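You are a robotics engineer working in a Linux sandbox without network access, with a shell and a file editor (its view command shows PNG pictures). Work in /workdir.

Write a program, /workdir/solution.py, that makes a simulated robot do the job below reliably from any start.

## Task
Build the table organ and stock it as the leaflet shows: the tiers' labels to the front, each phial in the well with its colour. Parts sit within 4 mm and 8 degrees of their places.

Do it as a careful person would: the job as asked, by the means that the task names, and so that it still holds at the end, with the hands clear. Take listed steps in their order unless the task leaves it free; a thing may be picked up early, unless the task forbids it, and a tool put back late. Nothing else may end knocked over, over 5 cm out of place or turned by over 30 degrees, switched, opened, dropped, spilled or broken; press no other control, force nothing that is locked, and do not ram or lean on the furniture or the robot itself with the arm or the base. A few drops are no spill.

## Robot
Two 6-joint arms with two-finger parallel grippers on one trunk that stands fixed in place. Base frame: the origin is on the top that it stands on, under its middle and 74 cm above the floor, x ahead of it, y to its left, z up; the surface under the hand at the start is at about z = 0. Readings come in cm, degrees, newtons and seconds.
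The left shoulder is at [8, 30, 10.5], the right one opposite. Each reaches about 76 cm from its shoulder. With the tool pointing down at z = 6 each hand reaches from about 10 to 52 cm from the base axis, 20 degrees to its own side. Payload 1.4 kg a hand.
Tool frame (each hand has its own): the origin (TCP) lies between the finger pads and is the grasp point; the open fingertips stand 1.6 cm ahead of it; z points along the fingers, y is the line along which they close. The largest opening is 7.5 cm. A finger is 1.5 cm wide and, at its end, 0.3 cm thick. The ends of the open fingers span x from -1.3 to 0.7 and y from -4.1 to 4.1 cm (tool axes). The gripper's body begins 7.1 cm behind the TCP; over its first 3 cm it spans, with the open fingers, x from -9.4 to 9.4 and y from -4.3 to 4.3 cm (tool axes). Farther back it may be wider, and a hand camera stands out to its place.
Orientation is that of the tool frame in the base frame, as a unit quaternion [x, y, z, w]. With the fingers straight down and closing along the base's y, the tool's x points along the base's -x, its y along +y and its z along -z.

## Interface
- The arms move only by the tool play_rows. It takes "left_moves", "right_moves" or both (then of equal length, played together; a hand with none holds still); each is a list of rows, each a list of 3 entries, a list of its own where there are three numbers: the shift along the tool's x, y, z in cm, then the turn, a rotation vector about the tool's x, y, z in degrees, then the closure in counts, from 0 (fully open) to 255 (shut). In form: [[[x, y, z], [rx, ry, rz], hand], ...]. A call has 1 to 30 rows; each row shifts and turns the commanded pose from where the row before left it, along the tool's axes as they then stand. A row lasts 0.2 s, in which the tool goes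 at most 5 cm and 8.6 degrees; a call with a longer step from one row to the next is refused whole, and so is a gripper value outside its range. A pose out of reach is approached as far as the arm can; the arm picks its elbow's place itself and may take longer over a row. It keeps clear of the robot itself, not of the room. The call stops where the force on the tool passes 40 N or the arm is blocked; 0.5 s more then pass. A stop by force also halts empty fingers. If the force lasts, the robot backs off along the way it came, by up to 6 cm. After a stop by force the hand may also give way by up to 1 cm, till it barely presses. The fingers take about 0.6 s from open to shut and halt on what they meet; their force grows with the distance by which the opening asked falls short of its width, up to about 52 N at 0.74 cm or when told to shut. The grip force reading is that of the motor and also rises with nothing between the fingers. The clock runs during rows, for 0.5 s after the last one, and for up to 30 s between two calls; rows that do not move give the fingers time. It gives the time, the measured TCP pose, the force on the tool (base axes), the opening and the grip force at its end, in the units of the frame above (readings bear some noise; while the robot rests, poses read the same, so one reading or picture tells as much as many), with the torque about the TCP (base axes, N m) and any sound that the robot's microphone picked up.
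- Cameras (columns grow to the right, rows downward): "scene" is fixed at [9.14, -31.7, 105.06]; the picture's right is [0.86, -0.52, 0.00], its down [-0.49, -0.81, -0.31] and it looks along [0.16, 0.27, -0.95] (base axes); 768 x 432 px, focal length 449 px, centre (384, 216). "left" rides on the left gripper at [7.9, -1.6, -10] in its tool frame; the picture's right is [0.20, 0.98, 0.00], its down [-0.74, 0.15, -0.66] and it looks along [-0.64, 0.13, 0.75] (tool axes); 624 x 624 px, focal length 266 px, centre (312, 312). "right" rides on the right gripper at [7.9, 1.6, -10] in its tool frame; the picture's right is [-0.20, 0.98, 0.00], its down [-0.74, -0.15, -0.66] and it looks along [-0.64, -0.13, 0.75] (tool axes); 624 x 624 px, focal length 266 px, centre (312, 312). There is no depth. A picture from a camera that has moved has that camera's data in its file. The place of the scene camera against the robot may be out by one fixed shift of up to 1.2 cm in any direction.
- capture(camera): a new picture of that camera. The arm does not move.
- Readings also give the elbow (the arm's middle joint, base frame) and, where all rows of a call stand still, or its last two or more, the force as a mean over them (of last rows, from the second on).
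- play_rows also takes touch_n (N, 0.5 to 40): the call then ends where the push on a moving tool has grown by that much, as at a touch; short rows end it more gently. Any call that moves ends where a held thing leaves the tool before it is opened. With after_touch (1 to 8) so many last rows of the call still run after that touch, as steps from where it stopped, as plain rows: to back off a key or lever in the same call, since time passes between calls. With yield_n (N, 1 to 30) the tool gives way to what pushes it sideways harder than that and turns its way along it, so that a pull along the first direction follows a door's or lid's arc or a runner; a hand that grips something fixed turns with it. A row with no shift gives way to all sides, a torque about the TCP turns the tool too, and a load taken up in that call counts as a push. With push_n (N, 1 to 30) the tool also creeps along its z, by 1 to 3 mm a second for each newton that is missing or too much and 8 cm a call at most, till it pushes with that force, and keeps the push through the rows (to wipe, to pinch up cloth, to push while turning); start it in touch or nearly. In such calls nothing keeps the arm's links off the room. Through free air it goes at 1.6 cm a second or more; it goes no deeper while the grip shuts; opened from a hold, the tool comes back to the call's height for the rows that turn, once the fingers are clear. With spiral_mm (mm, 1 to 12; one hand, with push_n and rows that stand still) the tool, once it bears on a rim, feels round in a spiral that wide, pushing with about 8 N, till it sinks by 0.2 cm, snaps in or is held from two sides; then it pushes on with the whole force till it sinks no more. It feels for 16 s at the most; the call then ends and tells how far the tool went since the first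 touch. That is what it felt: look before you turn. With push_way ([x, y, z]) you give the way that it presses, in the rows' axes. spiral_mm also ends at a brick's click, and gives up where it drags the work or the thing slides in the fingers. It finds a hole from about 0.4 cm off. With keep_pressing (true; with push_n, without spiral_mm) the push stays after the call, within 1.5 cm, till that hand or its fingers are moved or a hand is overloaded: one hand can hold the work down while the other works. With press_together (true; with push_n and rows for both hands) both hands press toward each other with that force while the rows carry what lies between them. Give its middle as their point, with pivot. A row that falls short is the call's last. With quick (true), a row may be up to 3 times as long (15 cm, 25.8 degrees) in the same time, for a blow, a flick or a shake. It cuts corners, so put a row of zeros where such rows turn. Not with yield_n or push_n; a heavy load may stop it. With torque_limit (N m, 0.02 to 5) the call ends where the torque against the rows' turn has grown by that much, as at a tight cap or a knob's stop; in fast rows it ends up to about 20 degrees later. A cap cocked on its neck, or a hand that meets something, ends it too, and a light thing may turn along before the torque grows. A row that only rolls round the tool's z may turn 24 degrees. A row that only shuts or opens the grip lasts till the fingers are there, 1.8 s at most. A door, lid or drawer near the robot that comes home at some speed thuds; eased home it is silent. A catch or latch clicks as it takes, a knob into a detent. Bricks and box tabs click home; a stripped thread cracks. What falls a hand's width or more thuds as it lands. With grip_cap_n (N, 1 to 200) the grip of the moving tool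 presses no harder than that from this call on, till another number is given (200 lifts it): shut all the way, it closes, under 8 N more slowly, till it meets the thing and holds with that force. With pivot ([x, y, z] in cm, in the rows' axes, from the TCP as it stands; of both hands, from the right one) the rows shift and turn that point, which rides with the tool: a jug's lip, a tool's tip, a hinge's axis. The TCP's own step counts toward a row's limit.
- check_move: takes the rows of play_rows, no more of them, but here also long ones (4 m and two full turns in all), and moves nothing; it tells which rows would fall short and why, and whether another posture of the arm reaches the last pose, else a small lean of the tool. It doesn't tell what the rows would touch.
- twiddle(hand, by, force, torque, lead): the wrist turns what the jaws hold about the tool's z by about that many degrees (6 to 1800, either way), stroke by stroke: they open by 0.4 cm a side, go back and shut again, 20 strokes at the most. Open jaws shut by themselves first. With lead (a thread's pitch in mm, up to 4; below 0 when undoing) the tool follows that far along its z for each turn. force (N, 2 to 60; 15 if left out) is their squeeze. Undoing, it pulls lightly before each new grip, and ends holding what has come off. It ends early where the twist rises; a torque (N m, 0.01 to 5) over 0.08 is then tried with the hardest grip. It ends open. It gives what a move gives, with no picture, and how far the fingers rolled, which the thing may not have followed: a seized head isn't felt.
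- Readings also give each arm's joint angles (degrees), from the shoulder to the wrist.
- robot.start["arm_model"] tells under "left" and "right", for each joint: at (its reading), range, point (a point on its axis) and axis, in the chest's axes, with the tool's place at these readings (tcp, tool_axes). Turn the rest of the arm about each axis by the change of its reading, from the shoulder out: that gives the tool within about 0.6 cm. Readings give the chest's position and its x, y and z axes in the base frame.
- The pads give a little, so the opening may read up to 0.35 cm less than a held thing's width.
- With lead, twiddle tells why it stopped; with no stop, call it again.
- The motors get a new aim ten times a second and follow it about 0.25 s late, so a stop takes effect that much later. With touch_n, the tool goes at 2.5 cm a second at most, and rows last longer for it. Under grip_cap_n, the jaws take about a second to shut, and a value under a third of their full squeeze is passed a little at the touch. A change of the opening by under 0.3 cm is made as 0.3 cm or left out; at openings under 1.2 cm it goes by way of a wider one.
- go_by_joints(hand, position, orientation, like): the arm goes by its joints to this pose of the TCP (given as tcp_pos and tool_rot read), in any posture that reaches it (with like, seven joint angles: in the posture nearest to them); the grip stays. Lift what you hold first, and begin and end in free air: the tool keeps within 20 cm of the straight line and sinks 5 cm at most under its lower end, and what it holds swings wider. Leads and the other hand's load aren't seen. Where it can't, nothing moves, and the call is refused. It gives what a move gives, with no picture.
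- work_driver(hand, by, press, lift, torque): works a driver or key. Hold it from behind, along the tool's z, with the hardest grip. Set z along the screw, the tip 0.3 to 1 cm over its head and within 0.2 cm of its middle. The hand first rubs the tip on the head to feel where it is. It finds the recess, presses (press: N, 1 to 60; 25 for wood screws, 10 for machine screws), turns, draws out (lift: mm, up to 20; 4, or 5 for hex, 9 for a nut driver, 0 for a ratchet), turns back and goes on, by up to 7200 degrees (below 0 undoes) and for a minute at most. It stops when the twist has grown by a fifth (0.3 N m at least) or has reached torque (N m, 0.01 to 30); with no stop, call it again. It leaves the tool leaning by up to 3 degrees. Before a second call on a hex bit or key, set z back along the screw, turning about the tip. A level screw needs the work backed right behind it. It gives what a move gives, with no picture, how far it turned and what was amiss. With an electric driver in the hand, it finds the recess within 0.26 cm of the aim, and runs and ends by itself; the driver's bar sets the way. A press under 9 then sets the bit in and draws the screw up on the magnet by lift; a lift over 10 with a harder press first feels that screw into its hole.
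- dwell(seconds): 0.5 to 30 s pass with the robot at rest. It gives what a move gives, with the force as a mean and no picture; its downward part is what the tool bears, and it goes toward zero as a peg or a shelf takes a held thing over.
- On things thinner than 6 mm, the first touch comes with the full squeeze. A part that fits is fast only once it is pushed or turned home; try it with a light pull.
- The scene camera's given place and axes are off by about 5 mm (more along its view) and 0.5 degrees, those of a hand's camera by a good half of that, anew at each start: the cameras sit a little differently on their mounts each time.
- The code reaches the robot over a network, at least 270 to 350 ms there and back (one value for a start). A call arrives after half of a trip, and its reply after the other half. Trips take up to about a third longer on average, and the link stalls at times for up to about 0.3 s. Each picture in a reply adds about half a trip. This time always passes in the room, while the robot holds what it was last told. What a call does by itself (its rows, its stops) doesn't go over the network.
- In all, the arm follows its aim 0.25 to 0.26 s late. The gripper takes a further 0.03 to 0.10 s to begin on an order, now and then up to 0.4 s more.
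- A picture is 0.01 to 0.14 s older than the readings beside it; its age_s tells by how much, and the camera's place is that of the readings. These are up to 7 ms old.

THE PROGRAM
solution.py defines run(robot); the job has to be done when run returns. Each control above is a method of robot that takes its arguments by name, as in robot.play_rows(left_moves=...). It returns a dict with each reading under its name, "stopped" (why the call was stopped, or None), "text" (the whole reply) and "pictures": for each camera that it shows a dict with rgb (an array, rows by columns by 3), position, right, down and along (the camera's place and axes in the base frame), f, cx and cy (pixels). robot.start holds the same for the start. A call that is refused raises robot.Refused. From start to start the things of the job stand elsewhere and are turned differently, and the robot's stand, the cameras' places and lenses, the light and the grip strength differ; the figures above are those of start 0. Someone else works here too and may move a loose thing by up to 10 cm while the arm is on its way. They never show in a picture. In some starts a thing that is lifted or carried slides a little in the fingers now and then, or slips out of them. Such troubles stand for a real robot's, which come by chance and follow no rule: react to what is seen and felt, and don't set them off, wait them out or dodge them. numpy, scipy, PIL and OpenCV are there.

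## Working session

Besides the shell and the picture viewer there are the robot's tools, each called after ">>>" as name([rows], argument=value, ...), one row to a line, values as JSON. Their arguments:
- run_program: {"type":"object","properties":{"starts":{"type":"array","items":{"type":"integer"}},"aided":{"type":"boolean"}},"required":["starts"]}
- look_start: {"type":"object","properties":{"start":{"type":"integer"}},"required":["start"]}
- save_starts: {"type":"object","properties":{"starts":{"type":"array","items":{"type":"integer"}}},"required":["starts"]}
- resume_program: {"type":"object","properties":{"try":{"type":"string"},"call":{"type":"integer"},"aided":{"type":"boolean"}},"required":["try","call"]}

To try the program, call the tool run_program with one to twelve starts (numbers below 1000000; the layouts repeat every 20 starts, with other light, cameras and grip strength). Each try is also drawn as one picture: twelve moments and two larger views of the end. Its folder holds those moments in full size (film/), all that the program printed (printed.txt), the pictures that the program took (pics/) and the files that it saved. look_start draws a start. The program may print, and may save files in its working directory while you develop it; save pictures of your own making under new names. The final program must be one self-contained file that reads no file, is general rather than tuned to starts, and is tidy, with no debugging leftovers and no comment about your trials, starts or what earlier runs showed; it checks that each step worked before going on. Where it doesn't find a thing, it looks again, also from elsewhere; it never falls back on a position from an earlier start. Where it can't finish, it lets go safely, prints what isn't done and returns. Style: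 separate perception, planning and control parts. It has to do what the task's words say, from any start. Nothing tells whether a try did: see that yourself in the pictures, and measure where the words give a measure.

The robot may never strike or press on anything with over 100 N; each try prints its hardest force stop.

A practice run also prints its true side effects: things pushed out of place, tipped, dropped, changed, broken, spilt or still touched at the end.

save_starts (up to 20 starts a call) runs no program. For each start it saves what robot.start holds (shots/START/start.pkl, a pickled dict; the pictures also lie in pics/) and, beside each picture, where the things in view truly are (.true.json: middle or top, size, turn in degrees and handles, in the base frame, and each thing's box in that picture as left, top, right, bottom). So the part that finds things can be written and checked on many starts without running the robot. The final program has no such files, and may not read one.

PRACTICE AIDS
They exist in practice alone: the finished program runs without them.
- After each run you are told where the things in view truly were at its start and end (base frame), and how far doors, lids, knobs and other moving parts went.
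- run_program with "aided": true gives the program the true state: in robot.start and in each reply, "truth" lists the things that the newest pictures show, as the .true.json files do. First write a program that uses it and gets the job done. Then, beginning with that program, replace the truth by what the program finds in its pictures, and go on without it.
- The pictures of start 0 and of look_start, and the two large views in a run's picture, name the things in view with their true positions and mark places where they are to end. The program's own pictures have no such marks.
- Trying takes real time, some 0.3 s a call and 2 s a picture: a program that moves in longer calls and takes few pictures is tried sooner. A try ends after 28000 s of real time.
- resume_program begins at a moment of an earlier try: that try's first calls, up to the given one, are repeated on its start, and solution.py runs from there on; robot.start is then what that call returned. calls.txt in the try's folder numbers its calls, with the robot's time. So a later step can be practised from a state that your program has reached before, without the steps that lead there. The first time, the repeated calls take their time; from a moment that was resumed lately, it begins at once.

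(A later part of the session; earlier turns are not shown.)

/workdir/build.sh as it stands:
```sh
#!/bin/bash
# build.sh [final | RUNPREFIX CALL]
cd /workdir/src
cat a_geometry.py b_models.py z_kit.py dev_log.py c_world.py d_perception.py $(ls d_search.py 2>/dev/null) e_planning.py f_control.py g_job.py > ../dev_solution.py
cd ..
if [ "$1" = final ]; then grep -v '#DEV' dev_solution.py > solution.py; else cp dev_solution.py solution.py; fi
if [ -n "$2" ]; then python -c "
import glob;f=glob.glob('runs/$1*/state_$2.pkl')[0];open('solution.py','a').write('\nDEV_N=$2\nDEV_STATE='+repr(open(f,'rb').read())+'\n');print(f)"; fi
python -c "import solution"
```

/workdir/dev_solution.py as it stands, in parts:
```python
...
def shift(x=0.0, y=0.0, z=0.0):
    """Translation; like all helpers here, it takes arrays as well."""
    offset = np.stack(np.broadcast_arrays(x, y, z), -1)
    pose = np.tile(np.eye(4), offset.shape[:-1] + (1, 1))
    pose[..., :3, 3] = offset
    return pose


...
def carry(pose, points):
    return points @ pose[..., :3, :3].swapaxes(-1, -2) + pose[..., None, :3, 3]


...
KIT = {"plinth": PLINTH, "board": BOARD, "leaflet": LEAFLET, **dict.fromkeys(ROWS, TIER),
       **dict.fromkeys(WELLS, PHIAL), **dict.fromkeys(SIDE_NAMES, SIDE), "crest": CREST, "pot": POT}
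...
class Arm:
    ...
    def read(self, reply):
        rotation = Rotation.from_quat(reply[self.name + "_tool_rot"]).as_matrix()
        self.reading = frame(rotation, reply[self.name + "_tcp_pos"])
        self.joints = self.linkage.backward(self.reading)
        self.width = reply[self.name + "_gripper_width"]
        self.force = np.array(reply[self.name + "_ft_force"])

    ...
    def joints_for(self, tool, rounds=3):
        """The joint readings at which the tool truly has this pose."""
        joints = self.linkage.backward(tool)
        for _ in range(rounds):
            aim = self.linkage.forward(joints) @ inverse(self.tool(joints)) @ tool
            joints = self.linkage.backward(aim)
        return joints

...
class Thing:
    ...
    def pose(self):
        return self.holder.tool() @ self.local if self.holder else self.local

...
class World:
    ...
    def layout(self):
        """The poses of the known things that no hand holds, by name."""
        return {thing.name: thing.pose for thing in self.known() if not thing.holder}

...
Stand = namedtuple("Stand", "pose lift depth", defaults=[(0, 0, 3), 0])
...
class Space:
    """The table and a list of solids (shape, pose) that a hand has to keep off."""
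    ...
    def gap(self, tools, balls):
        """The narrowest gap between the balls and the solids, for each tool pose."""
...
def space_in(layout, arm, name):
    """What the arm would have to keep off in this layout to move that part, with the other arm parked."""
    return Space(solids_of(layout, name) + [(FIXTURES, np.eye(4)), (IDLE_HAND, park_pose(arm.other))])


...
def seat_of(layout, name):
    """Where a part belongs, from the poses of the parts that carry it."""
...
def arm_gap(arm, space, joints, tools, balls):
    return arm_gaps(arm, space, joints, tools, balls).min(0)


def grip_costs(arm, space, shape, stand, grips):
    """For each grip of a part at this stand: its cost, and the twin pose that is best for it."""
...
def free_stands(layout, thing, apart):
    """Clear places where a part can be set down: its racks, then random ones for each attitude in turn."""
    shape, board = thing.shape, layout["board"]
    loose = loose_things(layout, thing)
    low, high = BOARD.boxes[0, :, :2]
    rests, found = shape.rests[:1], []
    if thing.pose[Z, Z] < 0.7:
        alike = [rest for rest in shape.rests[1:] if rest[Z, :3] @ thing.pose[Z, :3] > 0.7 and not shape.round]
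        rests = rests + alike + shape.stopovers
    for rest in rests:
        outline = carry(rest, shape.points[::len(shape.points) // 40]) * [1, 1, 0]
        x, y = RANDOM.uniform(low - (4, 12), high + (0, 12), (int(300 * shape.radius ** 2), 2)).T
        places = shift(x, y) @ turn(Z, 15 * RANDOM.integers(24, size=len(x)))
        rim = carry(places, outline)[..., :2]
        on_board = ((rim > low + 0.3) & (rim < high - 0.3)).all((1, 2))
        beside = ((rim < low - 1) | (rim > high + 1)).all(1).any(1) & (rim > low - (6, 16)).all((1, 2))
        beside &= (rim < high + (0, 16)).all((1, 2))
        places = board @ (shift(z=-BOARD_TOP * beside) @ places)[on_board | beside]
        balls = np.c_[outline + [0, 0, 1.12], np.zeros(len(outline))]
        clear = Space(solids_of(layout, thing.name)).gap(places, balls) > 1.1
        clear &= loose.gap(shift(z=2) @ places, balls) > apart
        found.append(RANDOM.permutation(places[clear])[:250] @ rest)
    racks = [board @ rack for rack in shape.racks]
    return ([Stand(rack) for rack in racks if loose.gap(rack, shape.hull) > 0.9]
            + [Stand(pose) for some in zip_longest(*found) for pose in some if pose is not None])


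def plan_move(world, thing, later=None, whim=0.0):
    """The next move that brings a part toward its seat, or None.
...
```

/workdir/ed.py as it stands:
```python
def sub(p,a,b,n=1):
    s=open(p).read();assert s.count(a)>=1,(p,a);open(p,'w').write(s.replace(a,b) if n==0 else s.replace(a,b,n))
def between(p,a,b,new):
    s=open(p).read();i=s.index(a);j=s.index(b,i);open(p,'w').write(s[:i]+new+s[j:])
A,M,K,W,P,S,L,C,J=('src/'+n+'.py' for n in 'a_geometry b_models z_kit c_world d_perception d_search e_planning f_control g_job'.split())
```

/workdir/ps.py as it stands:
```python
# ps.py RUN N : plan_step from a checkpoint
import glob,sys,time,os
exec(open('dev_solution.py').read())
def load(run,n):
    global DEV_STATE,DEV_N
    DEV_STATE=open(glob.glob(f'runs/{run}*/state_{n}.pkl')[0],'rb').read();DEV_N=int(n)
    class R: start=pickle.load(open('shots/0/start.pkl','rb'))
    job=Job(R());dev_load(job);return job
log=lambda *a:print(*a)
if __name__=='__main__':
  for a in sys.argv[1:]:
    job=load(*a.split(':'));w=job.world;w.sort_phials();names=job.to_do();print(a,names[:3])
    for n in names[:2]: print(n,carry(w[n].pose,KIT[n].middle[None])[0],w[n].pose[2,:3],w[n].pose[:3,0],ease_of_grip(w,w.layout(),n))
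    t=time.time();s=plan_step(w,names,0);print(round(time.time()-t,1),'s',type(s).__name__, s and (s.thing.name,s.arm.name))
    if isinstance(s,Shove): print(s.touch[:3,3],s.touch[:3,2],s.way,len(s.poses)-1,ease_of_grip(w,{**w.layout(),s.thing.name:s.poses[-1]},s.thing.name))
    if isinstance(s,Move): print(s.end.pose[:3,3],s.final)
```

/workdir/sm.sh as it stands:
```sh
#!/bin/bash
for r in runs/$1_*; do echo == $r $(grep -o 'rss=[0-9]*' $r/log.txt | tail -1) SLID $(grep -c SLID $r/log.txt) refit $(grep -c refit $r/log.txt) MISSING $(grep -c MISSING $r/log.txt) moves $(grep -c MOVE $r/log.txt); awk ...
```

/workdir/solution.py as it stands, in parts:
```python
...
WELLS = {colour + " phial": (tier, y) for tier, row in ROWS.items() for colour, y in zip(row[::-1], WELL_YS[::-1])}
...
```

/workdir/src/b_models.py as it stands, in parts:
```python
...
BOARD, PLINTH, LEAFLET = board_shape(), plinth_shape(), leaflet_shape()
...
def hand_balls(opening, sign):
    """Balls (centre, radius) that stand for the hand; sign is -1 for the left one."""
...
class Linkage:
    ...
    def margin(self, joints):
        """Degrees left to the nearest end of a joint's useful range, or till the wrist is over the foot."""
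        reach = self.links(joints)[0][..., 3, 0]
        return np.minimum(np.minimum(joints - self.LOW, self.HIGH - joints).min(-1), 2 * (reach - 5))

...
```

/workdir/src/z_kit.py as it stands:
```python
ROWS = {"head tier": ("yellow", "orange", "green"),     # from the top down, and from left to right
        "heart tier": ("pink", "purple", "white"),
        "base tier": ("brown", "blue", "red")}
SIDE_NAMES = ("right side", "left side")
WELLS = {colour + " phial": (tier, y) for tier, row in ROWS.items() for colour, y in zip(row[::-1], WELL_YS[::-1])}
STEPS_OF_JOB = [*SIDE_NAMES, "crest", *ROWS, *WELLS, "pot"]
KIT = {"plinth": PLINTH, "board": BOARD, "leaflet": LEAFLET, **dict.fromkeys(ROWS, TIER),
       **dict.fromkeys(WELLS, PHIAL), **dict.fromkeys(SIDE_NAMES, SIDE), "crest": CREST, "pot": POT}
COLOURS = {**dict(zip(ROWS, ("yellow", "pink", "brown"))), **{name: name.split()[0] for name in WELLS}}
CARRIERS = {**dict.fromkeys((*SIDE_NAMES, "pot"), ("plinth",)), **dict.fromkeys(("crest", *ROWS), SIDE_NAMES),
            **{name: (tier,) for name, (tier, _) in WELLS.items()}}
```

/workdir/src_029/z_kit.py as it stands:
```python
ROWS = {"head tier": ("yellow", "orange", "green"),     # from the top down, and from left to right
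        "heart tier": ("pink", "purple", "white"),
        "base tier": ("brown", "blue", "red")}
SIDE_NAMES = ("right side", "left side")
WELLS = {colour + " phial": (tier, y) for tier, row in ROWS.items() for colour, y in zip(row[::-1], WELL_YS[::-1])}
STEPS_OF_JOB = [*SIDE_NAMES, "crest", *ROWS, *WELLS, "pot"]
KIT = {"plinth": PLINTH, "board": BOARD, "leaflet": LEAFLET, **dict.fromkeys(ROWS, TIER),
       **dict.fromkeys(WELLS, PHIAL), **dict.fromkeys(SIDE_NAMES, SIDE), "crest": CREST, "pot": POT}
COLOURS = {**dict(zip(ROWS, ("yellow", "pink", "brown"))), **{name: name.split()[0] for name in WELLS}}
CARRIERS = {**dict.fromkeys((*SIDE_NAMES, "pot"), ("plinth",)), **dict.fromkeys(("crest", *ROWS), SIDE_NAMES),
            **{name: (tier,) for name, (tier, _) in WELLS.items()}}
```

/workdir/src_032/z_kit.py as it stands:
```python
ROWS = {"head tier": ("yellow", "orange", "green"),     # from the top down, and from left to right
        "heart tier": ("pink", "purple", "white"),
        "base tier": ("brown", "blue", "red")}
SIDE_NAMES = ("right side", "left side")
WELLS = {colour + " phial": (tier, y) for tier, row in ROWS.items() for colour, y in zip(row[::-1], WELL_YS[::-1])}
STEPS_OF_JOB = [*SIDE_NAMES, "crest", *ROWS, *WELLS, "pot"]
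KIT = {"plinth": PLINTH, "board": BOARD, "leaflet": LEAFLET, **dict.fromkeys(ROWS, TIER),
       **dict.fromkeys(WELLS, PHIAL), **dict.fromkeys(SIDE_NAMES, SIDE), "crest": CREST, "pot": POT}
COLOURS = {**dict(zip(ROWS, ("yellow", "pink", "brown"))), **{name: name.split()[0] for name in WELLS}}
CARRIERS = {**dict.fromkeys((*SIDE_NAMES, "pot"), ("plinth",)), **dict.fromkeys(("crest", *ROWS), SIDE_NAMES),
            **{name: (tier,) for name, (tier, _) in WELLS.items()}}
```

```bash
cd /workdir && ./build.sh && cat >> solution.py <<'E'
DEV_DROP={'right side':(0.6,0.25,0.55),'left side':(0.5,0.25,0.55),'crest':(0.3,0.2,0.45),'head tier':(0.3,0.2,0.5),'heart tier':(0.3,0.2,0.5),'base tier':(0.3,0.2,0.5),'pot':(0.5,0.2,0.55),**{n:(0.15,0.2,0.55) for n in WELLS}}
E
python -c "import solution"
```

```text
(no output)
```

>>> run_program(starts=[31,21,25,37,74,68])

```text
start 31: the program ran to its end; ended at 1324 s after 726 calls; force stops 0; side effects: none; picture: runs/034_start31/film.png
truly, at the start (base frame, cm): stepped organ side middle [34.5, 5.5, 8.7], turned -90.0 degrees; stepped organ side middle [34.5, 10.0, 8.7], turned -90.0 degrees; organ crest board middle [47.3, -3.8, 3.4], turned 89.0 degrees; base note tier middle [34.5, -37.3, 2.1], turned -180.0 degrees; brown capped phial middle [30.9, 20.9, 4.2], turned -10.0 degrees; blue capped phial middle [37.4, 28.0, 4.2], turned -90.0 degrees; red capped phial middle [25.0, 16.0, 4.2], turned -90.0 degrees; heart note tier middle [38.8, -47.9, 2.1], turned 179.0 degrees; pink capped phial middle [37.4, 16.0, 4.2], turned -90.0 degrees; purple capped phial middle [25.0, 28.0, 4.2], turned -90.0 degrees; white capped phial middle [32.3, 14.8, 4.2], turned -67.0 degrees; head note tier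 middle [34.5, -29.5, 2.1], turned -180.0 degrees; yellow capped phial middle [37.4, 22.0, 4.2], turned -90.0 degrees; orange capped phial middle [23.8, 22.7, 4.2], turned -169.0 degrees; green capped phial middle [31.2, 28.0, 4.2], turned -90.0 degrees; china blotter pot middle [53.4, 16.5, 1.4], turned -89.0 degrees
truly, at the end (base frame, cm): stepped organ side middle [35.6, -17.8, 10.3], turned -90.0 degrees; stepped organ side middle [35.5, -0.2, 10.3], turned -90.0 degrees; organ crest board middle [43.0, -8.9, 17.5], turned 90.0 degrees; base note tier middle [29.4, -9.0, 6.1], turned -90.0 degrees; brown capped phial middle [29.5, -4.1, 8.7], turned -9.0 degrees; blue capped phial middle [29.5, -9.0, 8.7], turned -102.0 degrees; red capped phial middle [29.5, -14.0, 8.7], turned -137.0 degrees; heart note tier middle [34.4, -9.0, 8.7], turned -90.0 degrees; pink capped phial middle [34.3, -4.1, 11.3], turned -86.0 degrees; purple capped phial middle [34.3, -9.1, 11.3], turned -64.0 degrees; white capped phial middle [34.5, -14.0, 11.3], turned -108.0 degrees; head note tier middle [39.4, -9.1, 11.3], turned -90.0 degrees; yellow capped phial middle [39.4, -4.1, 13.9], turned -90.0 degrees; orange capped phial middle [39.5, -9.1, 13.9], turned 113.0 degrees; green capped phial middle [39.5, -14.1, 13.9], turned -58.0 degrees; china blotter pot middle [24.3, -9.0, 5.9], turned 9.0 degrees
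The organ is built and stocked.

start 21: the program ran to its end; ended at 1255 s after 718 calls; force stops 0; side effects: none; picture: runs/034_start21/film.png
truly, at the start (base frame, cm): stepped organ side middle [34.5, 10.0, 8.7], turned -90.0 degrees; organ crest board middle [34.5, -23.5, 3.4], turned 0.0 degrees; base note tier middle [34.5, -37.3, 2.1], turned -180.0 degrees; brown capped phial middle [32.9, 20.4, 4.2], turned 87.0 degrees; blue capped phial middle [37.4, 28.0, 4.2], turned -90.0 degrees; heart note tier middle [34.5, -45.1, 2.1], turned -180.0 degrees; pink capped phial middle [37.4, 16.0, 4.2], turned -90.0 degrees; purple capped phial middle [25.0, 28.0, 4.2], turned -90.0 degrees; white capped phial middle [31.2, 16.0, 4.2], turned -90.0 degrees; head note tier middle [34.5, -29.5, 2.1], turned -180.0 degrees; yellow capped phial middle [37.4, 22.0, 4.2], turned -90.0 degrees; orange capped phial middle [25.0, 22.0, 4.2], turned -90.0 degrees; green capped phial middle [31.2, 28.0, 4.2], turned -90.0 degrees; china blotter pot middle [43.2, 25.2, 4.3], turned 11.0 degrees; table organ plinth middle [33.5, -9.0, 2.6], turned -90.0 degrees; organ parts board middle [34.5, -9.0, 1.2], turned -90.0 degrees
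truly, at the end (base frame, cm): stepped organ side middle [35.5, -17.8, 10.3], turned -90.0 degrees; stepped organ side middle [35.5, -0.2, 10.3], turned -90.0 degrees; organ crest board middle [42.9, -8.9, 17.5], turned 90.0 degrees; base note tier middle [29.4, -9.0, 6.1], turned -90.0 degrees; brown capped phial middle [29.4, -4.0, 8.7], turned 85.0 degrees; blue capped phial middle [29.4, -9.0, 8.7], turned -112.0 degrees; red capped phial middle [29.5, -13.9, 8.7], turned -142.0 degrees; heart note tier middle [34.3, -9.0, 8.7], turned -90.0 degrees; pink capped phial middle [34.3, -4.1, 11.3], turned -85.0 degrees; purple capped phial middle [34.3, -9.1, 11.3], turned -133.0 degrees; white capped phial middle [34.4, -14.0, 11.3], turned -143.0 degrees; head note tier middle [39.4, -9.0, 11.3], turned -90.0 degrees; yellow capped phial middle [39.3, -4.1, 13.9], turned -95.0 degrees; orange capped phial middle [39.4, -9.0, 13.9], turned -151.0 degrees; green capped phial middle [39.4, -14.1, 13.9], turned 118.0 degrees; china blotter pot middle [24.2, -9.1, 5.9], turned -4.0 degrees
The organ is built and stocked.

start 25: the program ran to its end; ended at 663 s after 280 calls; force stops 0; side effects: none; picture: runs/034_start25/film.png
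truly, at the start (base frame, cm): stepped organ side middle [29.5, 0.5, 8.7], turned -90.0 degrees; stepped organ side middle [29.5, 5.0, 8.7], turned -90.0 degrees; organ crest board middle [29.5, -28.5, 3.4], turned 0.0 degrees; base note tier middle [29.5, -42.3, 2.1], turned -180.0 degrees; brown capped phial middle [26.2, 17.0, 4.2], turned -90.0 degrees; blue capped phial middle [32.4, 23.0, 4.2], turned -90.0 degrees; red capped phial middle [20.0, 11.0, 4.2], turned -90.0 degrees; heart note tier middle [33.8, -50.3, 2.1], turned 13.0 degrees; pink capped phial middle [32.4, 11.0, 4.2], turned -90.0 degrees; purple capped phial middle [20.0, 23.0, 4.2], turned -90.0 degrees; white capped phial middle [26.2, 11.0, 4.2], turned -90.0 degrees; head note tier middle [29.5, -34.5, 2.1], turned -180.0 degrees; yellow capped phial middle [32.4, 17.0, 4.2], turned -90.0 degrees; orange capped phial middle [20.0, 17.0, 4.2], turned -90.0 degrees; green capped phial middle [27.5, 22.7, 4.2], turned 147.0 degrees; china blotter pot middle [42.4, 19.2, 4.3], turned 52.0 degrees
truly, at the end (base frame, cm): stepped organ side middle [30.6, -22.8, 10.3], turned -90.0 degrees; stepped organ side middle [30.6, -5.2, 10.3], turned -90.0 degrees; organ crest board middle [43.9, -31.4, 1.6], turned 90.0 degrees; base note tier middle [29.5, -42.3, 2.1], turned -180.0 degrees; brown capped phial middle [26.2, 17.0, 4.2], turned -90.0 degrees; blue capped phial middle [32.4, 23.0, 4.2], turned -90.0 degrees; red capped phial middle [20.0, 11.0, 4.2], turned -90.0 degrees; heart note tier middle [33.8, -50.3, 2.1], turned 13.0 degrees; pink capped phial middle [32.4, 11.0, 4.2], turned -90.0 degrees; purple capped phial middle [20.0, 23.0, 4.2], turned -90.0 degrees; white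 capped phial middle [26.2, 11.0, 4.2], turned -90.0 degrees; head note tier middle [29.6, -34.5, 2.1], turned 180.0 degrees; yellow capped phial middle [32.4, 17.0, 4.2], turned -90.0 degrees; orange capped phial middle [20.0, 17.0, 4.2], turned -90.0 degrees; green capped phial middle [27.5, 22.7, 4.2], turned 147.0 degrees; china blotter pot middle [42.4, 19.2, 4.3], turned 52.0 degrees
Stopped: there is no way to move the crest
Not done: crest, head tier, heart tier, base tier, green phial, orange phial, yellow phial, white phial, purple phial, pink phial, red phial, blue phial, brown phial, pot

start 37: the program ran to its end; ended at 1133 s after 647 calls; force stops 0; side effects: none; picture: runs/034_start37/film.png
truly, at the start (base frame, cm): stepped organ side middle [34.5, 15.5, 8.7], turned -90.0 degrees; stepped organ side middle [34.5, 20.0, 8.7], turned -90.0 degrees; organ crest board middle [34.5, -13.5, 3.4], turned 0.0 degrees; base note tier middle [34.5, -27.3, 2.1], turned -180.0 degrees; brown capped phial middle [31.2, 32.0, 4.2], turned -90.0 degrees; blue capped phial middle [38.8, 40.0, 4.2], turned -98.0 degrees; red capped phial middle [25.0, 26.0, 4.2], turned -90.0 degrees; heart note tier middle [34.5, -35.1, 2.1], turned -180.0 degrees; pink capped phial middle [39.4, 25.4, 4.2], turned 42.0 degrees; purple capped phial middle [25.0, 38.0, 4.2], turned -90.0 degrees; white capped phial middle [31.2, 26.0, 4.2], turned -90.0 degrees; head note tier middle [34.5, -19.5, 2.1], turned -180.0 degrees; yellow capped phial middle [37.4, 32.0, 4.2], turned -90.0 degrees; orange capped phial middle [26.6, 32.1, 4.2], turned 127.0 degrees; green capped phial middle [31.2, 38.0, 4.2], turned -90.0 degrees; china blotter pot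 middle [42.0, 35.0, 4.3], turned -134.0 degrees
truly, at the end (base frame, cm): stepped organ side middle [35.5, -7.8, 10.3], turned -90.0 degrees; stepped organ side middle [35.5, 9.8, 10.3], turned -90.0 degrees; organ crest board middle [42.9, 1.1, 17.5], turned 90.0 degrees; base note tier middle [29.4, 1.0, 6.1], turned -90.0 degrees; brown capped phial middle [29.5, 5.9, 8.7], turned -123.0 degrees; blue capped phial middle [29.5, 0.9, 8.7], turned -135.0 degrees; red capped phial middle [29.5, -4.0, 8.7], turned 161.0 degrees; heart note tier middle [34.3, 0.9, 8.7], turned -90.0 degrees; pink capped phial middle [34.4, 5.9, 11.3], turned 16.0 degrees; purple capped phial middle [34.4, 0.9, 11.3], turned -158.0 degrees; white capped phial middle [34.4, -4.1, 11.3], turned -115.0 degrees; head note tier middle [39.4, 1.0, 11.3], turned -90.0 degrees; yellow capped phial middle [39.4, 6.1, 13.9], turned -87.0 degrees; orange capped phial middle [39.4, 1.1, 13.9], turned 84.0 degrees; green capped phial middle [39.4, -4.0, 13.9], turned -110.0 degrees; china blotter pot middle [24.3, 1.0, 5.9], turned -97.0 degrees
The organ is built and stocked.

start 74: the program ran to its end; ended at 1340 s after 707 calls; force stops 0; side effects: none; picture: runs/034_start74/film.png
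truly, at the start (base frame, cm): stepped organ side middle [34.5, 0.5, 8.7], turned -90.0 degrees; stepped organ side middle [34.5, 5.0, 8.7], turned -90.0 degrees; organ crest board middle [34.5, -28.5, 3.4], turned 0.0 degrees; base note tier middle [34.5, -42.3, 2.1], turned -180.0 degrees; brown capped phial middle [31.2, 17.0, 4.2], turned -90.0 degrees; blue capped phial middle [37.4, 23.0, 4.2], turned -90.0 degrees; heart note tier middle [39.3, -51.6, 2.1], turned 13.0 degrees; pink capped phial middle [37.4, 11.0, 4.2], turned -90.0 degrees; purple capped phial middle [24.6, 21.1, 4.2], turned -7.0 degrees; white capped phial middle [31.2, 11.0, 4.2], turned -90.0 degrees; head note tier middle [34.5, -34.5, 2.1], turned -180.0 degrees; yellow capped phial middle [37.4, 17.0, 4.2], turned -90.0 degrees; green capped phial middle [31.2, 23.0, 4.2], turned -90.0 degrees; china blotter pot middle [47.1, 17.8, 4.3], turned 158.0 degrees; table organ plinth middle [33.5, -14.0, 2.6], turned -90.0 degrees; organ parts board middle [34.5, -14.0, 1.2], turned -90.0 degrees
truly, at the end (base frame, cm): stepped organ side middle [35.1, -22.9, 10.3], turned -91.0 degrees; stepped organ side middle [35.5, -5.3, 10.3], turned -91.0 degrees; organ crest board middle [42.7, -14.1, 17.5], turned -91.0 degrees; base note tier middle [29.2, -14.0, 6.1], turned -91.0 degrees; brown capped phial middle [29.2, -9.0, 8.7], turned -87.0 degrees; blue capped phial middle [29.2, -14.0, 8.7], turned -94.0 degrees; red capped phial middle [29.1, -18.9, 8.7], turned -141.0 degrees; heart note tier middle [34.1, -14.1, 8.7], turned -91.0 degrees; pink capped phial middle [34.3, -9.1, 11.3], turned -75.0 degrees; purple capped phial middle [34.2, -14.1, 11.3], turned -81.0 degrees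; white capped phial middle [34.1, -19.1, 11.3], turned -149.0 degrees; head note tier middle [39.2, -14.2, 11.3], turned -91.0 degrees; yellow capped phial middle [39.3, -9.2, 13.9], turned -109.0 degrees; orange capped phial middle [39.2, -14.2, 13.9], turned -164.0 degrees; green capped phial middle [39.1, -19.2, 13.9], turned -78.0 degrees; china blotter pot middle [24.0, -13.9, 5.9], turned -108.0 degrees
The organ is built and stocked.

start 68: the program ran to its end; ended at 1451 s after 821 calls; force stops 0; side effects: none; picture: runs/034_start68/film.png
truly, at the start (base frame, cm): stepped organ side middle [34.5, 5.5, 8.7], turned -90.0 degrees; stepped organ side middle [34.5, 10.0, 8.7], turned -90.0 degrees; organ crest board middle [34.5, -23.5, 3.4], turned 0.0 degrees; base note tier middle [34.5, -37.3, 2.1], turned -180.0 degrees; brown capped phial middle [31.2, 22.0, 4.2], turned -90.0 degrees; blue capped phial middle [37.1, 29.2, 4.2], turned 96.0 degrees; red capped phial middle [25.0, 16.0, 4.2], turned -90.0 degrees; heart note tier middle [38.1, -47.8, 2.1], turned 6.0 degrees; pink capped phial middle [37.4, 16.0, 4.2], turned -90.0 degrees; purple capped phial middle [25.0, 28.0, 4.2], turned -90.0 degrees; white capped phial middle [31.2, 16.0, 4.2], turned -90.0 degrees; head note tier middle [34.5, -29.5, 2.1], turned -180.0 degrees; yellow capped phial middle [37.4, 22.0, 4.2], turned -90.0 degrees; orange capped phial middle [25.0, 22.0, 4.2], turned -90.0 degrees; green capped phial middle [31.2, 28.0, 4.2], turned -90.0 degrees; china blotter pot middle [53.3, 19.3, 1.4], turned -91.0 degrees
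truly, at the end (base frame, cm): stepped organ side middle [35.6, -17.9, 10.3], turned -90.0 degrees; stepped organ side middle [35.6, -0.2, 10.3], turned -90.0 degrees; organ crest board middle [43.0, -9.0, 17.5], turned 90.0 degrees; base note tier middle [29.4, -9.0, 6.1], turned -90.0 degrees; brown capped phial middle [29.5, -4.1, 8.7], turned -90.0 degrees; blue capped phial middle [29.5, -9.1, 8.7], turned 77.0 degrees; red capped phial middle [29.5, -14.0, 8.7], turned 145.0 degrees; heart note tier middle [34.4, -9.0, 8.7], turned -90.0 degrees; pink capped phial middle [34.5, -4.0, 11.3], turned -79.0 degrees; purple capped phial middle [34.5, -9.1, 11.3], turned -134.0 degrees; white capped phial middle [34.5, -14.0, 11.3], turned -144.0 degrees; head note tier middle [39.5, -9.1, 11.3], turned -90.0 degrees; yellow capped phial middle [39.5, -4.1, 13.9], turned -86.0 degrees; orange capped phial middle [39.5, -9.1, 13.9], turned -154.0 degrees; green capped phial middle [39.5, -14.1, 13.9], turned -126.0 degrees; china blotter pot middle [24.3, -9.1, 5.9], turned 17.0 degrees
The organ is built and stocked.
```

```bash
cd /workdir && cp -r src src_034 && ./sm.sh 034 2>&1 | grep -v SOUND | cut -c1-130 | awk '{k=$0; sub(/^ *[0-9]+ /,"",k); if(k!=p)print; p=k}' | grep -v "dropped on purpose" | head -90; grep -E "MOVE|search|TROUBLE" runs/034_start25/log.txt | sed -n '/crest/,$p' | tail -n 32 | cut -c1-150 | uniq -f1 | head -30
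```

```text
== runs/034_start21 rss=485 SLID 1 refit 9 MISSING 13 moves 25
 40 DROP right side 5 15 [34.88  0.54 17.37]
141 DROP left side 3 9 [35.01  7.33 13.29]
237 DROP head tier 12 26 [ 29.55 -25.83  16.31]
251 TROUBLE the head tier isn't where it was
255 TROUBLE the head tier doesn't lie as it seemed to
331 DROP base tier 10 32 [ 39.29 -27.52  17.59]
380 TROUBLE the yellow phial isn't where it was
398 DROP green phial 7 31 [33.28 28.69 15.45]
641 retry blue phial
== runs/034_start25 rss=419 SLID 0 refit 2 MISSING 31 moves 12
109 DROP crest 8 27 [ 35.74 -27.12  17.59]
135   STOP stopped in row 4 (right hand): the held thing left the tool; the commanded pose is now the measured one
136 TROUBLE the head tier slipped out of the hand
257 TROUBLE there is no way to move the crest
== runs/034_start31 rss=477 SLID 15 refit 19 MISSING 14 moves 22
 98 DROP left side 3 9 [32.95  7.73 14.56]
155 TROUBLE the crest isn't where it was
255 DROP heart tier 10 31 [ 44.28 -34.28  14.57]
398 retry orange phial
559 retry red phial
676 DROP pot 8 16 [39.01 20.58  9.15]
== runs/034_start37 rss=430 SLID 2 refit 3 MISSING 6 moves 21
 35 DROP right side 3 13 [34.98 13.31 14.19]
430 DROP red phial 8 19 [23.38 17.13  9.77]
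577 DROP pot 11 26 [38.08 20.29 21.81]
== runs/034_start68 rss=504 SLID 3 refit 5 MISSING 16 moves 27
 35 DROP right side 5 14 [35.   -1.63 16.79]
104 DROP left side 3 8 [34.42  7.31 15.44]
167 DROP crest 11 28 [ 40.94 -24.25  26.48]
275 TROUBLE the heart tier isn't where it was
315 retry heart tier
321 TROUBLE the heart tier doesn't go in
321 SET DOWN 57 [ 32.38 -45.24   1.22]
331 retry heart tier
376 DROP base tier 11 29 [ 39.91 -29.17  21.11]
609 DROP red phial 7 18 [26.73  5.25 14.85]
753 DROP pot 7 24 [48.42 17.87  6.14]
== runs/034_start74 rss=435 SLID 1 refit 5 MISSING 15 moves 24
107 DROP crest 5 26 [ 37.75 -28.04  10.98]
246 DROP head tier 9 24 [ 30.   -28.78  17.17]
336 DROP base tier 9 31 [ 38.75 -36.88  14.14]
662 DROP pot 7 24 [38.18 14.58 11.92]
117   search crest none 1 0.7 FLOATS 0.38 [ 31.76 -17.52   8.21] 7 0.52
119   search crest FOUND 1 0.98  0.73 [ 36.02 -27.2    3.1 ] 149 -0.06
121 MOVE head tier right 2.1 [ 12.39 -53.99  -0.01] tilt 10 t=236 rss=419
136 TROUBLE the head tier slipped out of the hand
142   search head tier FOUND 1 1.19  0.93 [ 29.44 -34.33   1.97] -90 1.0
144 MOVE SHOVE crest right [ 26.8  -24.97   5.75] [ 0.18  0.25 -0.95] [-0.03 -1.    0.  ] 4
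155   search crest FOUND 1 1.05  0.75 [ 36.1  -28.44   2.41] -141 0.06
157 MOVE SHOVE crest right [ 28.37 -33.88   5.67] [-0.  0. -1.] [-0.3   0.95  0.  ] 2
169   search crest FOUND 1 1.04 FLOATS 0.76 [ 35.94 -28.23   2.53] -168 0.01
171 MOVE SHOVE crest right [ 26.78 -27.06   5.89] [-0.01  0.   -1.  ] [ 0.16 -0.99  0.  ] 2
183   search crest FOUND 1 1.08  0.78 [ 36.15 -28.76   2.62] -136 0.08
185 MOVE SHOVE crest right [ 30.22 -27.97   5.35] [ 0.02 -0.09 -1.  ] [ 0.34 -0.94  0.  ] 6
198   search crest FOUND 1 1.12  0.83 [ 36.97 -29.89   2.75] -86 0.14
200 MOVE SHOVE crest right [ 30.31 -30.74   4.97] [ 0.43  0.08 -0.9 ] [ 0.6 -0.8  0. ] 4
212   search crest FOUND 1 1.14  0.82 [ 38.65 -30.68   3.03] -96 0.07
214 MOVE SHOVE crest right [ 31.45 -36.69   5.85] [ 0.04  0.   -1.  ] [ 0.83 -0.56  0.  ] 2
226   search crest FOUND 1 1.09 FLOATS 0.79 [ 39.41 -30.8    2.86] -61 0.17
228 MOVE SHOVE crest right [ 33.23 -37.44   5.75] [-0.    0.01 -1.  ] [ 0.89 -0.45  0.  ] 2
240   search crest FOUND 1 1.01  0.75 [ 42.28 -30.72   1.36] 177 -0.32
242 MOVE SHOVE crest right [ 38.28 -39.09   4.62] [ 0.16 -0.26 -0.95] [ 0.98 -0.17  0.  ] 4
255   search crest FOUND 1 1.12  0.86 [ 43.72 -31.14   1.4 ] -179 -0.39
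257 TROUBLE there is no way to move the crest
```

```bash
cd /workdir && export OMP_NUM_THREADS=1 && cat > wg.py <<'E'
# why no grip: wg.py RUN:N name
exec(open('ps.py').read().split("if __name__")[0])
name=sys.argv[1]
for a in sys.argv[2:]:
    job=load(*a.split(':'));w=job.world;th=w[name];sh=th.shape;lay=w.layout()
    print(a,'mid',carry(th.pose,sh.middle[None])[0],'long',th.pose[:3,1],'normal',th.pose[:3,0],'leaflet',lay['leaflet'][:3,3],'board',carry(lay['board'],BOARD.boxes[0]).ravel())
    rows=[]
    for arm in w.arms:
      for tw in sh.twins:
        for gi,g in enumerate(sh.grips):
            at=th.pose@tw@g.pose
            if at[2,2]>0.1: continue
            stops=np.array([at,at@shift(*np.array(g.away)/2),at@shift(*g.away),shift(z=3)@at]);j=arm.joints_for(stops,1);m=arm.linkage.margin(j).min()
            if m<-5: continue
            b=hand_balls(g.opening,arm.sign)
            gs={n:arm_gap(arm,Space([(KIT[n],p)]),j,stops,b).min() for n,p in lay.items() if n!=name}
            gs['table']=arm_gap(arm,Space([]),j,stops,b).min()
            k=sorted(gs,key=gs.get)
            rows.append((gs[k[0]],arm.name,gi,g.width,g.cost,round(m),[(n,round(float(gs[n]),2)) for n in k[:3]]))
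    for r in sorted(rows,key=lambda r:-r[0])[:4]: print('   ',*r[1:])
E
ls runs/034_start25/state_* | tr '\n' ' '; python wg.py crest 034_start25:121 034_start25:144 034_start25:157 034_start25:185 034_start25:200 034_start25:214 034_start25:242 034_start25:257; sed -n '/^def board_shape/,/^def plinth_shape/p;/^def leaflet_shape/,/^def side_shape/p' src/b_models.py
```

```text
runs/034_start25/state_121.pkl runs/034_start25/state_144.pkl runs/034_start25/state_157.pkl runs/034_start25/state_171.pkl runs/034_start25/state_185.pkl runs/034_start25/state_200.pkl runs/034_start25/state_21.pkl runs/034_start25/state_214.pkl runs/034_start25/state_228.pkl runs/034_start25/state_242.pkl runs/034_start25/state_257.pkl runs/034_start25/state_259.pkl runs/034_start25/state_261.pkl runs/034_start25/state_263.pkl runs/034_start25/state_265.pkl runs/034_start25/state_267.pkl runs/034_start25/state_269.pkl runs/034_start25/state_272.pkl runs/034_start25/state_275.pkl runs/034_start25/state_277.pkl runs/034_start25/state_279.pkl runs/034_start25/state_57.pkl runs/034_start25/state_91.pkl 034_start25:121 mid [ 35.9  -27.34   2.79] long [ 0.98 -0.02 -0.17] normal [-0.17  0.02 -0.98] leaflet [ 46.08 -16.18   0.3 ] board [ 15.9  -53.09  -0.02  42.62  27.13   1.15]
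    right 38 4.3 16.0 17 [('right side', -0.11), ('plinth', 0.11), ('board', 1.16)]
    right 96 4.3 16.0 17 [('leaflet', -0.28), ('right side', 0.23), ('board', 0.51)]
    right 37 4.3 16.0 31 [('right side', -0.28), ('plinth', 0.11), ('board', 1.32)]
    right 54 4.3 14.5 21 [('right side', -0.44), ('plinth', 0.14), ('board', 0.84)]
034_start25:144 mid [ 35.89 -27.25   2.73] long [ 0.99 -0.03 -0.17] normal [-0.16  0.   -0.99] leaflet [ 46.08 -16.18   0.3 ] board [ 15.92 -53.1   -0.03  42.62  27.13   1.16]
    right 55 4.3 9.5 20 [('right side', -0.26), ('plinth', -0.25), ('board', 0.62)]
    right 54 4.3 14.5 20 [('right side', -0.26), ('plinth', -0.01), ('board', 0.73)]
    right 96 4.3 16.0 18 [('leaflet', -0.26), ('right side', -0.08), ('board', 0.54)]
    right 37 4.3 16.0 30 [('right side', -0.28), ('plinth', -0.02), ('board', 1.21)]
034_start25:157 mid [ 35.98 -28.41   2.82] long [ 0.94  0.3  -0.15] normal [-0.15 -0.01 -0.99] leaflet [ 46.1  -16.17   0.3 ] board [ 15.94 -53.11  -0.03  42.62  27.13   1.16]
    right 37 4.3 16.0 31 [('head tier', 0.52), ('right side', 1.11), ('board', 1.19)]
    right 38 4.3 16.0 18 [('head tier', 0.33), ('board', 1.0), ('plinth', 2.6)]
    right 54 4.3 14.5 21 [('head tier', -0.1), ('board', 0.71), ('right side', 0.85)]
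    right 55 4.3 9.5 20 [('head tier', -0.35), ('board', 0.54), ('right side', 0.89)]
034_start25:185 mid [ 36.11 -28.77   2.93] long [ 0.93  0.34 -0.16] normal [-0.15 -0.06 -0.99] leaflet [ 46.11 -16.16   0.31] board [ 15.94 -53.11  -0.03  42.61  27.13   1.16]
    right 37 4.3 16.0 31 [('head tier', 0.81), ('right side', 1.22), ('board', 1.3)]
    right 38 4.3 16.0 19 [('head tier', 0.61), ('board', 1.11), ('right side', 2.89)]
    right 54 4.3 14.5 22 [('head tier', 0.15), ('board', 0.58), ('right side', 1.02)]
    right 55 4.3 9.5 21 [('head tier', -0.1), ('board', 0.33), ('right side', 1.05)]
034_start25:200 mid [ 36.98 -29.81   3.03] long [ 0.8   0.59 -0.13] normal [-0.05 -0.15 -0.99] leaflet [ 46.11 -16.17   0.31] board [ 15.93 -53.12  -0.02  42.6   27.12   1.16]
    right 37 4.3 16.0 32 [('head tier', 0.67), ('right side', 1.56), ('board', 1.65)]
    right 38 4.3 16.0 22 [('head tier', 0.6), ('board', 1.77), ('plinth', 3.0)]
    right 51 4.3 14.5 35 [('right side', 0.44), ('board', 0.5), ('head tier', 0.56)]
    right 54 4.3 14.5 24 [('board', 0.3), ('head tier', 0.37), ('right side', 2.15)]
034_start25:214 mid [ 38.68 -30.74   3.23] long [ 0.55  0.82 -0.14] normal [-0.03 -0.16 -0.99] leaflet [ 46.11 -16.16   0.31] board [ 15.93 -53.12  -0.02  42.6   27.12   1.17]
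    right 36 4.3 16.0 23 [('head tier', 0.98), ('right side', 1.23), ('base tier', 2.23)]
    right 37 4.3 16.0 28 [('head tier', 0.77), ('base tier', 2.13), ('board', 2.45)]
    right 33 4.3 16.0 -2 [('head tier', 0.76), ('board', 2.43), ('base tier', 2.54)]
    right 38 4.3 16.0 30 [('head tier', 0.58), ('base tier', 2.08), ('board', 2.26)]
034_start25:242 mid [ 42.16 -31.     1.7 ] long [ 0.17  0.98 -0.04] normal [-0.41  0.03 -0.91] leaflet [ 46.13 -16.14   0.31] board [ 15.95 -53.12  -0.03  42.6   27.13   1.17]
034_start25:257 mid [ 43.78 -31.22   1.37] long [-0.01  1.    0.02] normal [-0.41  0.01 -0.91] leaflet [ 46.14 -16.13   0.31] board [ 15.95 -53.11  -0.03  42.59  27.13   1.17]
def board_shape():
    """The work board with its racks, in the frame of the plinth that stands on it."""
    shape = Shape("board")
    shape.rectangle((-12.48, 14.31), (-39.3, 40.9), FOOT)
    shape.box((-12.48, 14.31), (-39.3, 40.9), (-BOARD_TOP, 0))
    for y, gap in zip((*SIDE_RACK_YS, CREST_RACK_Y), (0.74, 0.74, 0.62)):
        for way in (-1, 1):
            ys = (y + way * gap, y + way * (gap + 0.51))
            shape.box((RACK_X - 6, RACK_X + 6), ys, (0, 1.2))
            shape.rectangle((RACK_X - 6, RACK_X + 6), ys, 1.2)
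    return shape.finish()


def plinth_shape():
def leaflet_shape():
    """The sheet lies in the y-z plane of this frame; its stand is behind it."""
    shape = Shape("leaflet")
    shape.loop([(0, -21.1, 0), (0, 21.1, 0), (0, 21.1, 30.15), (0, -21.1, 30.15)])
    for depth, bottom in ((1, 0), (4, 2), (9, 5), (14, 7.6)):
        shape.box((0, depth), (-21.1, 21.1), (bottom, 30.15 - 0.5 * bottom))
    shape.paint("white", -0.05, np.linspace(-19, 19, 9), (0.5, 29.7))
    shape.paint("white", -0.05, (-20.6, 20.6), np.linspace(3, 27, 6))
    shape.rests = [shift(z=0.2) @ turn(Y, LEAFLET_LEAN)]
    return shape.finish()


def side_shape():
```

```bash
cd /workdir && export OMP_NUM_THREADS=1 && cat > pm.py <<'E'
exec(open('ps.py').read().split("if __name__")[0])
name=sys.argv[1]
for a in sys.argv[2:]:
    job=load(*a.split(':'));w=job.world;th=w[name];sh=th.shape;lay=w.layout()
    for arm in w.arms:
        sp=space_in(lay,arm,name);c,_=grip_costs(arm,sp,sh,Stand(th.pose),sh.grips);ok=np.flatnonzero(np.isfinite(c));print(a,arm.name,'start',{int(i):round(c[i],1) for i in ok})
        c,_=grip_costs(arm,sp,sh,seat_of(lay,name),sh.grips);print('  goal',{int(i):round(c[i],1) for i in np.flatnonzero(np.isfinite(c)) if i>32})
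        if len(ok):
            st=free_stands(lay,th,1.1);print('  stands',len(st))
            C_=np.array([grip_costs(arm,sp,sh,s,sh.grips)[0] for s in st[:250]]);print('  with the start grips',np.isfinite(C_[:,ok]).sum(0),'of flat',sum(s.pose[2,2]<.5 for s in st[:250]))
    m=plan_move(w,th);print(m and (m.arm.name,m.grip.cost,m.end.pose[:3,3],m.final))
E
python pm.py crest 034_start25:157 034_start25:185 034_start25:200 034_start25:214
```

```text
034_start25:157 left start {}
  goal {34: 10.3, 35: 10.0, 39: 11.5, 40: 8.6, 41: 7.3, 42: 9.2, 43: 6.7, 44: 5.6, 45: 7.9, 46: 5.4, 47: 4.5, 57: 10.0, 58: 7.5, 59: 6.4, 60: 8.4, 61: 5.9, 62: 4.8, 63: 7.1, 64: 4.6, 65: 3.6, 75: 10.7, 76: 8.1, 77: 7.1, 78: 11.2, 79: 7.5, 80: 5.5, 81: 7.8, 82: 5.3, 83: 4.5, 93: 11.3, 95: 12.6}
034_start25:157 right start {37: 10.5, 38: 12.0}
  goal {93: 13.5, 96: 11.8}
  stands 299
  with the start grips [0 0] of flat 48
None
034_start25:185 left start {}
  goal {34: 10.2, 35: 10.0, 39: 11.5, 40: 8.6, 41: 7.3, 42: 9.2, 43: 6.7, 44: 5.6, 45: 7.9, 46: 5.4, 47: 4.5, 57: 10.0, 58: 7.5, 59: 6.4, 60: 8.4, 61: 5.8, 62: 4.8, 63: 7.1, 64: 4.6, 65: 3.6, 75: 10.7, 76: 8.1, 77: 7.1, 78: 11.2, 79: 7.5, 80: 5.5, 81: 7.8, 82: 5.3, 83: 4.5, 93: 11.3, 95: 12.5}
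034_start25:185 right start {37: 9.0, 38: 10.1}
  goal {93: 13.6, 96: 11.8}
  stands 332
  with the start grips [0 0] of flat 81
None
034_start25:200 left start {}
  goal {34: 10.3, 35: 10.0, 39: 11.5, 40: 8.6, 41: 7.3, 42: 9.2, 43: 6.7, 44: 5.6, 45: 7.9, 46: 5.4, 47: 4.5, 57: 10.0, 58: 7.5, 59: 6.4, 60: 8.4, 61: 5.8, 62: 4.8, 63: 7.1, 64: 4.6, 65: 3.6, 75: 10.7, 76: 8.1, 77: 7.1, 78: 11.2, 79: 7.5, 80: 5.5, 81: 7.8, 82: 5.3, 83: 4.5, 93: 11.3, 95: 12.5}
034_start25:200 right start {37: 9.7, 38: 10.5, 51: 10.3, 52: 9.0, 54: 11.6}
  goal {93: 13.5, 96: 11.8}
  stands 369
  with the start grips [0 0 0 0 0] of flat 118
None
034_start25:214 left start {}
  goal {34: 10.3, 35: 10.0, 39: 11.5, 40: 8.6, 41: 7.3, 42: 9.2, 43: 6.7, 44: 5.6, 45: 7.9, 46: 5.4, 47: 4.5, 57: 10.0, 58: 7.5, 59: 6.4, 60: 8.4, 61: 5.8, 62: 4.8, 63: 7.1, 64: 4.6, 65: 3.6, 75: 10.7, 76: 8.1, 77: 7.1, 78: 11.2, 79: 7.5, 80: 5.5, 81: 7.8, 82: 5.3, 83: 4.5, 93: 11.3, 95: 12.5}
034_start25:214 right start {36: 8.4, 37: 9.3, 38: 10.8, 51: 10.9, 54: 13.1, 72: 10.7, 73: 8.5, 74: 7.2}
  goal {93: 13.6, 96: 11.8}
  stands 407
  with the start grips [0 0 0 0 0 0 0 0] of flat 124
None
```

```bash
cd /workdir && export OMP_NUM_THREADS=1 && cat > pm2.py <<'E'
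exec(open('ps.py').read().split("if __name__")[0])
job=load('034_start25','214');w=job.world;th=w['crest'];sh=th.shape;lay=w.layout();arm=w.arms[1];sp=space_in(lay,arm,'crest')
st=[s for s in free_stands(lay,th,1.1) if s.pose[2,2]<.5]
print(len(st),th.pose[2,:3],sh.rests[1])
for s in st[:25]:
    o=[]
    for gi in (36,37,72):
        g=sh.grips[gi];at=s.pose@g.pose;j=arm.joints_for(at,1);b=hand_balls(g.opening,1)
        o.append((round(arm.linkage.margin(j)),round(float(sp.gap(at,b)),2),round(at[2,3]-11*at[2,2],1)))
    print(s.pose[:3,3],s.pose[:2,1],o)
E
python pm2.py
```

```text
146 [-0.99 -0.14  0.06] [[ 0.    0.    1.    0.  ]
 [ 0.    1.    0.    0.  ]
 [-1.    0.    0.    0.67]
 [ 0.    0.    0.    1.  ]]
[25.82 38.93  0.67] [0.97 0.26] [(-14, -5.25, 13.0), (-14, -4.63, 12.0), (-14, -1.66, 10.2)]
[14.33  7.31  0.68] [ 0. -1.] [(-54, 0.49, 13.0), (-56, 0.22, 12.0), (-56, 0.11, 10.3)]
[14.82  3.41  0.68] [ 0. -1.] [(-53, -0.45, 13.0), (-54, -0.0, 12.0), (-55, -0.0, 10.2)]
[ 14.33 -18.25   0.67] [ 0. -1.] [(-42, 0.48, 13.0), (-48, -0.96, 12.0), (-49, -0.18, 10.2)]
[20.97 33.17  0.68] [-0.87 -0.5 ] [(-19, -7.63, 13.0), (-24, -7.38, 12.0), (-31, -6.34, 10.2)]
[22.45 31.55  0.68] [-1. -0.] [(-14, -8.32, 13.0), (-14, -5.96, 12.0), (-18, -4.86, 10.2)]
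[22.44 36.09  0.68] [-0.97  0.26] [(-14, -8.17, 13.0), (-14, -5.87, 12.0), (-14, -4.76, 10.2)]
[21.37 30.97  0.68] [-0.97 -0.26] [(-14, -8.94, 13.0), (-17, -6.74, 12.0), (-26, -5.62, 10.2)]
[26.44 35.63  0.67] [-1. -0.] [(-14, -6.76, 13.0), (-14, -4.39, 12.0), (-18, -3.29, 10.2)]
[24.75 34.62  0.67] [-0.97 -0.26] [(-14, -7.71, 13.0), (-17, -5.41, 12.0), (-26, -4.3, 10.2)]
[23.93 33.83  0.67] [-0.87 -0.5 ] [(-21, -8.44, 13.0), (-26, -6.06, 12.0), (-32, -5.12, 10.2)]
[24.61 35.28  0.67] [-0.97 -0.26] [(-14, -7.76, 13.0), (-16, -5.43, 12.0), (-26, -4.35, 10.2)]
[22.57 33.29  0.68] [-0.97  0.26] [(-14, -8.12, 13.0), (-14, -5.82, 12.0), (-14, -4.7, 10.2)]
[23.1  30.17  0.67] [-1. -0.] [(-14, -8.06, 13.0), (-14, -5.7, 12.0), (-19, -4.6, 10.2)]
[22.83 38.22  0.68] [-1. -0.] [(-14, -7.77, 13.0), (-14, -5.68, 12.0), (-16, -4.61, 10.2)]
[21.97 35.22  0.68] [-0.97 -0.26] [(-14, -8.8, 13.0), (-16, -6.47, 12.0), (-25, -5.39, 10.2)]
[21.19 37.79  0.68] [ 0.87 -0.5 ] [(-14, -4.29, 13.0), (-14, -3.93, 12.0), (-19, -2.75, 10.3)]
[20.   36.42  0.68] [0.97 0.26] [(-14, -5.6, 13.0), (-14, -5.05, 12.0), (-14, -6.22, 10.3)]
[22.13 32.93  0.68] [1. 0.] [(-14, -5.6, 13.0), (-14, -5.15, 12.0), (-14, -5.66, 10.3)]
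[21.36 34.17  0.68] [-0.97  0.26] [(-14, -8.59, 13.0), (-14, -6.29, 12.0), (-14, -5.18, 10.2)]
[14.35 -2.02  0.67] [ 0. -1.] [(-52, -3.4, 13.0), (-54, -1.04, 12.0), (-55, -1.74, 10.2)]
[25.04 33.68  0.67] [-0.87  0.5 ] [(-14, -7.13, 13.0), (-14, -5.03, 12.0), (-14, -3.87, 10.2)]
[23.81 34.98  0.67] [-0.97 -0.26] [(-14, -8.08, 13.0), (-16, -5.78, 12.0), (-26, -4.67, 10.2)]
[27.   34.64  0.67] [-0.97 -0.26] [(-14, -6.83, 13.0), (-17, -4.53, 12.0), (-27, -3.41, 10.2)]
[20.67 36.36  0.68] [0.97 0.26] [(-14, -5.6, 13.0), (-14, -5.43, 12.0), (-14, -6.25, 10.3)]
```

```bash
cd /workdir && export OMP_NUM_THREADS=1 && python - <<'E'
from ed import *
sub(L,"outline + [0, 0, 1.12]","outline + [0, 0, 1.3]")
E
./build.sh; python pm.py crest 034_start25:157 034_start25:185 034_start25:200 034_start25:214 | grep -v goal; python ps.py 034_start25:121 034_start25:144 034_start25:242 034_start25:257 | grep -v "^head tier"; ls runs/030_start43/state_* runs/030_start62/state_* | tr '\n' ' '
```

```text
034_start25:157 left start {}
034_start25:157 right start {37: 10.5, 38: 12.0}
  stands 501
  with the start grips [36  0] of flat 124
('right', 16.0, array([ 14.34, -54.81,   0.64]), False)
034_start25:185 left start {}
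034_start25:185 right start {37: 9.0, 38: 10.1}
  stands 501
  with the start grips [32  0] of flat 124
('right', 16.0, array([ 24.43, -60.34,   0.63]), False)
034_start25:200 left start {}
034_start25:200 right start {37: 9.7, 38: 10.5, 51: 10.3, 52: 9.0, 54: 11.6}
  stands 501
  with the start grips [37  0 38  0  0] of flat 124
('right', 14.5, array([ 14.65, -53.82,   0.65]), False)
034_start25:214 left start {}
034_start25:214 right start {36: 8.4, 37: 9.3, 38: 10.8, 51: 10.9, 54: 13.1, 72: 10.7, 73: 8.5, 74: 7.2}
  stands 501
  with the start grips [40 36  0 36  0  0  0  0] of flat 124
('right', 16.0, array([ 21.21, -57.02,   0.63]), False)
034_start25:121 ['crest', 'head tier', 'heart tier']
crest [ 35.9  -27.34   2.79] [-0.98 -0.17 -0.02] [-0.17  0.02 -0.98] inf
5.6 s Move ('head tier', 'right')
[ 32.37 -34.97   1.15] False
034_start25:144 ['crest', 'head tier', 'heart tier']
crest [ 35.89 -27.25   2.73] [-0.99 -0.17  0.  ] [-0.16  0.   -0.99] inf
3.6 s Shove ('crest', 'right')
[ 44.61 -24.5    2.85] [ 0.06  0.23 -0.97] [-0.03 -1.    0.  ] 2 inf
034_start25:242 ['crest', 'head tier', 'heart tier']
crest [ 42.16 -31.     1.7 ] [-0.91 -0.04 -0.41] [-0.41  0.03 -0.91] inf
2.7 s Shove ('crest', 'right')
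[ 38.34 -38.95   4.52] [-0.03 -0.33 -0.94] [ 0.98 -0.17  0.  ] 4 inf
034_start25:257 ['crest', 'head tier', 'heart tier']
crest [ 43.78 -31.22   1.37] [-0.91  0.02 -0.41] [-0.41  0.01 -0.91] inf
2.9 s NoneType None
runs/030_start43/state_136.pkl runs/030_start43/state_158.pkl runs/030_start43/state_170.pkl runs/030_start43/state_172.pkl runs/030_start43/state_174.pkl runs/030_start43/state_176.pkl runs/030_start43/state_178.pkl runs/030_start43/state_180.pkl runs/030_start43/state_182.pkl runs/030_start43/state_184.pkl runs/030_start43/state_21.pkl runs/030_start43/state_54.pkl runs/030_start43/state_86.pkl runs/030_start62/state_111.pkl runs/030_start62/state_113.pkl runs/030_start62/state_115.pkl runs/030_start62/state_117.pkl runs/030_start62/state_119.pkl runs/030_start62/state_121.pkl runs/030_start62/state_124.pkl runs/030_start62/state_127.pkl runs/030_start62/state_21.pkl runs/030_start62/state_52.pkl runs/030_start62/state_85.pkl 
```

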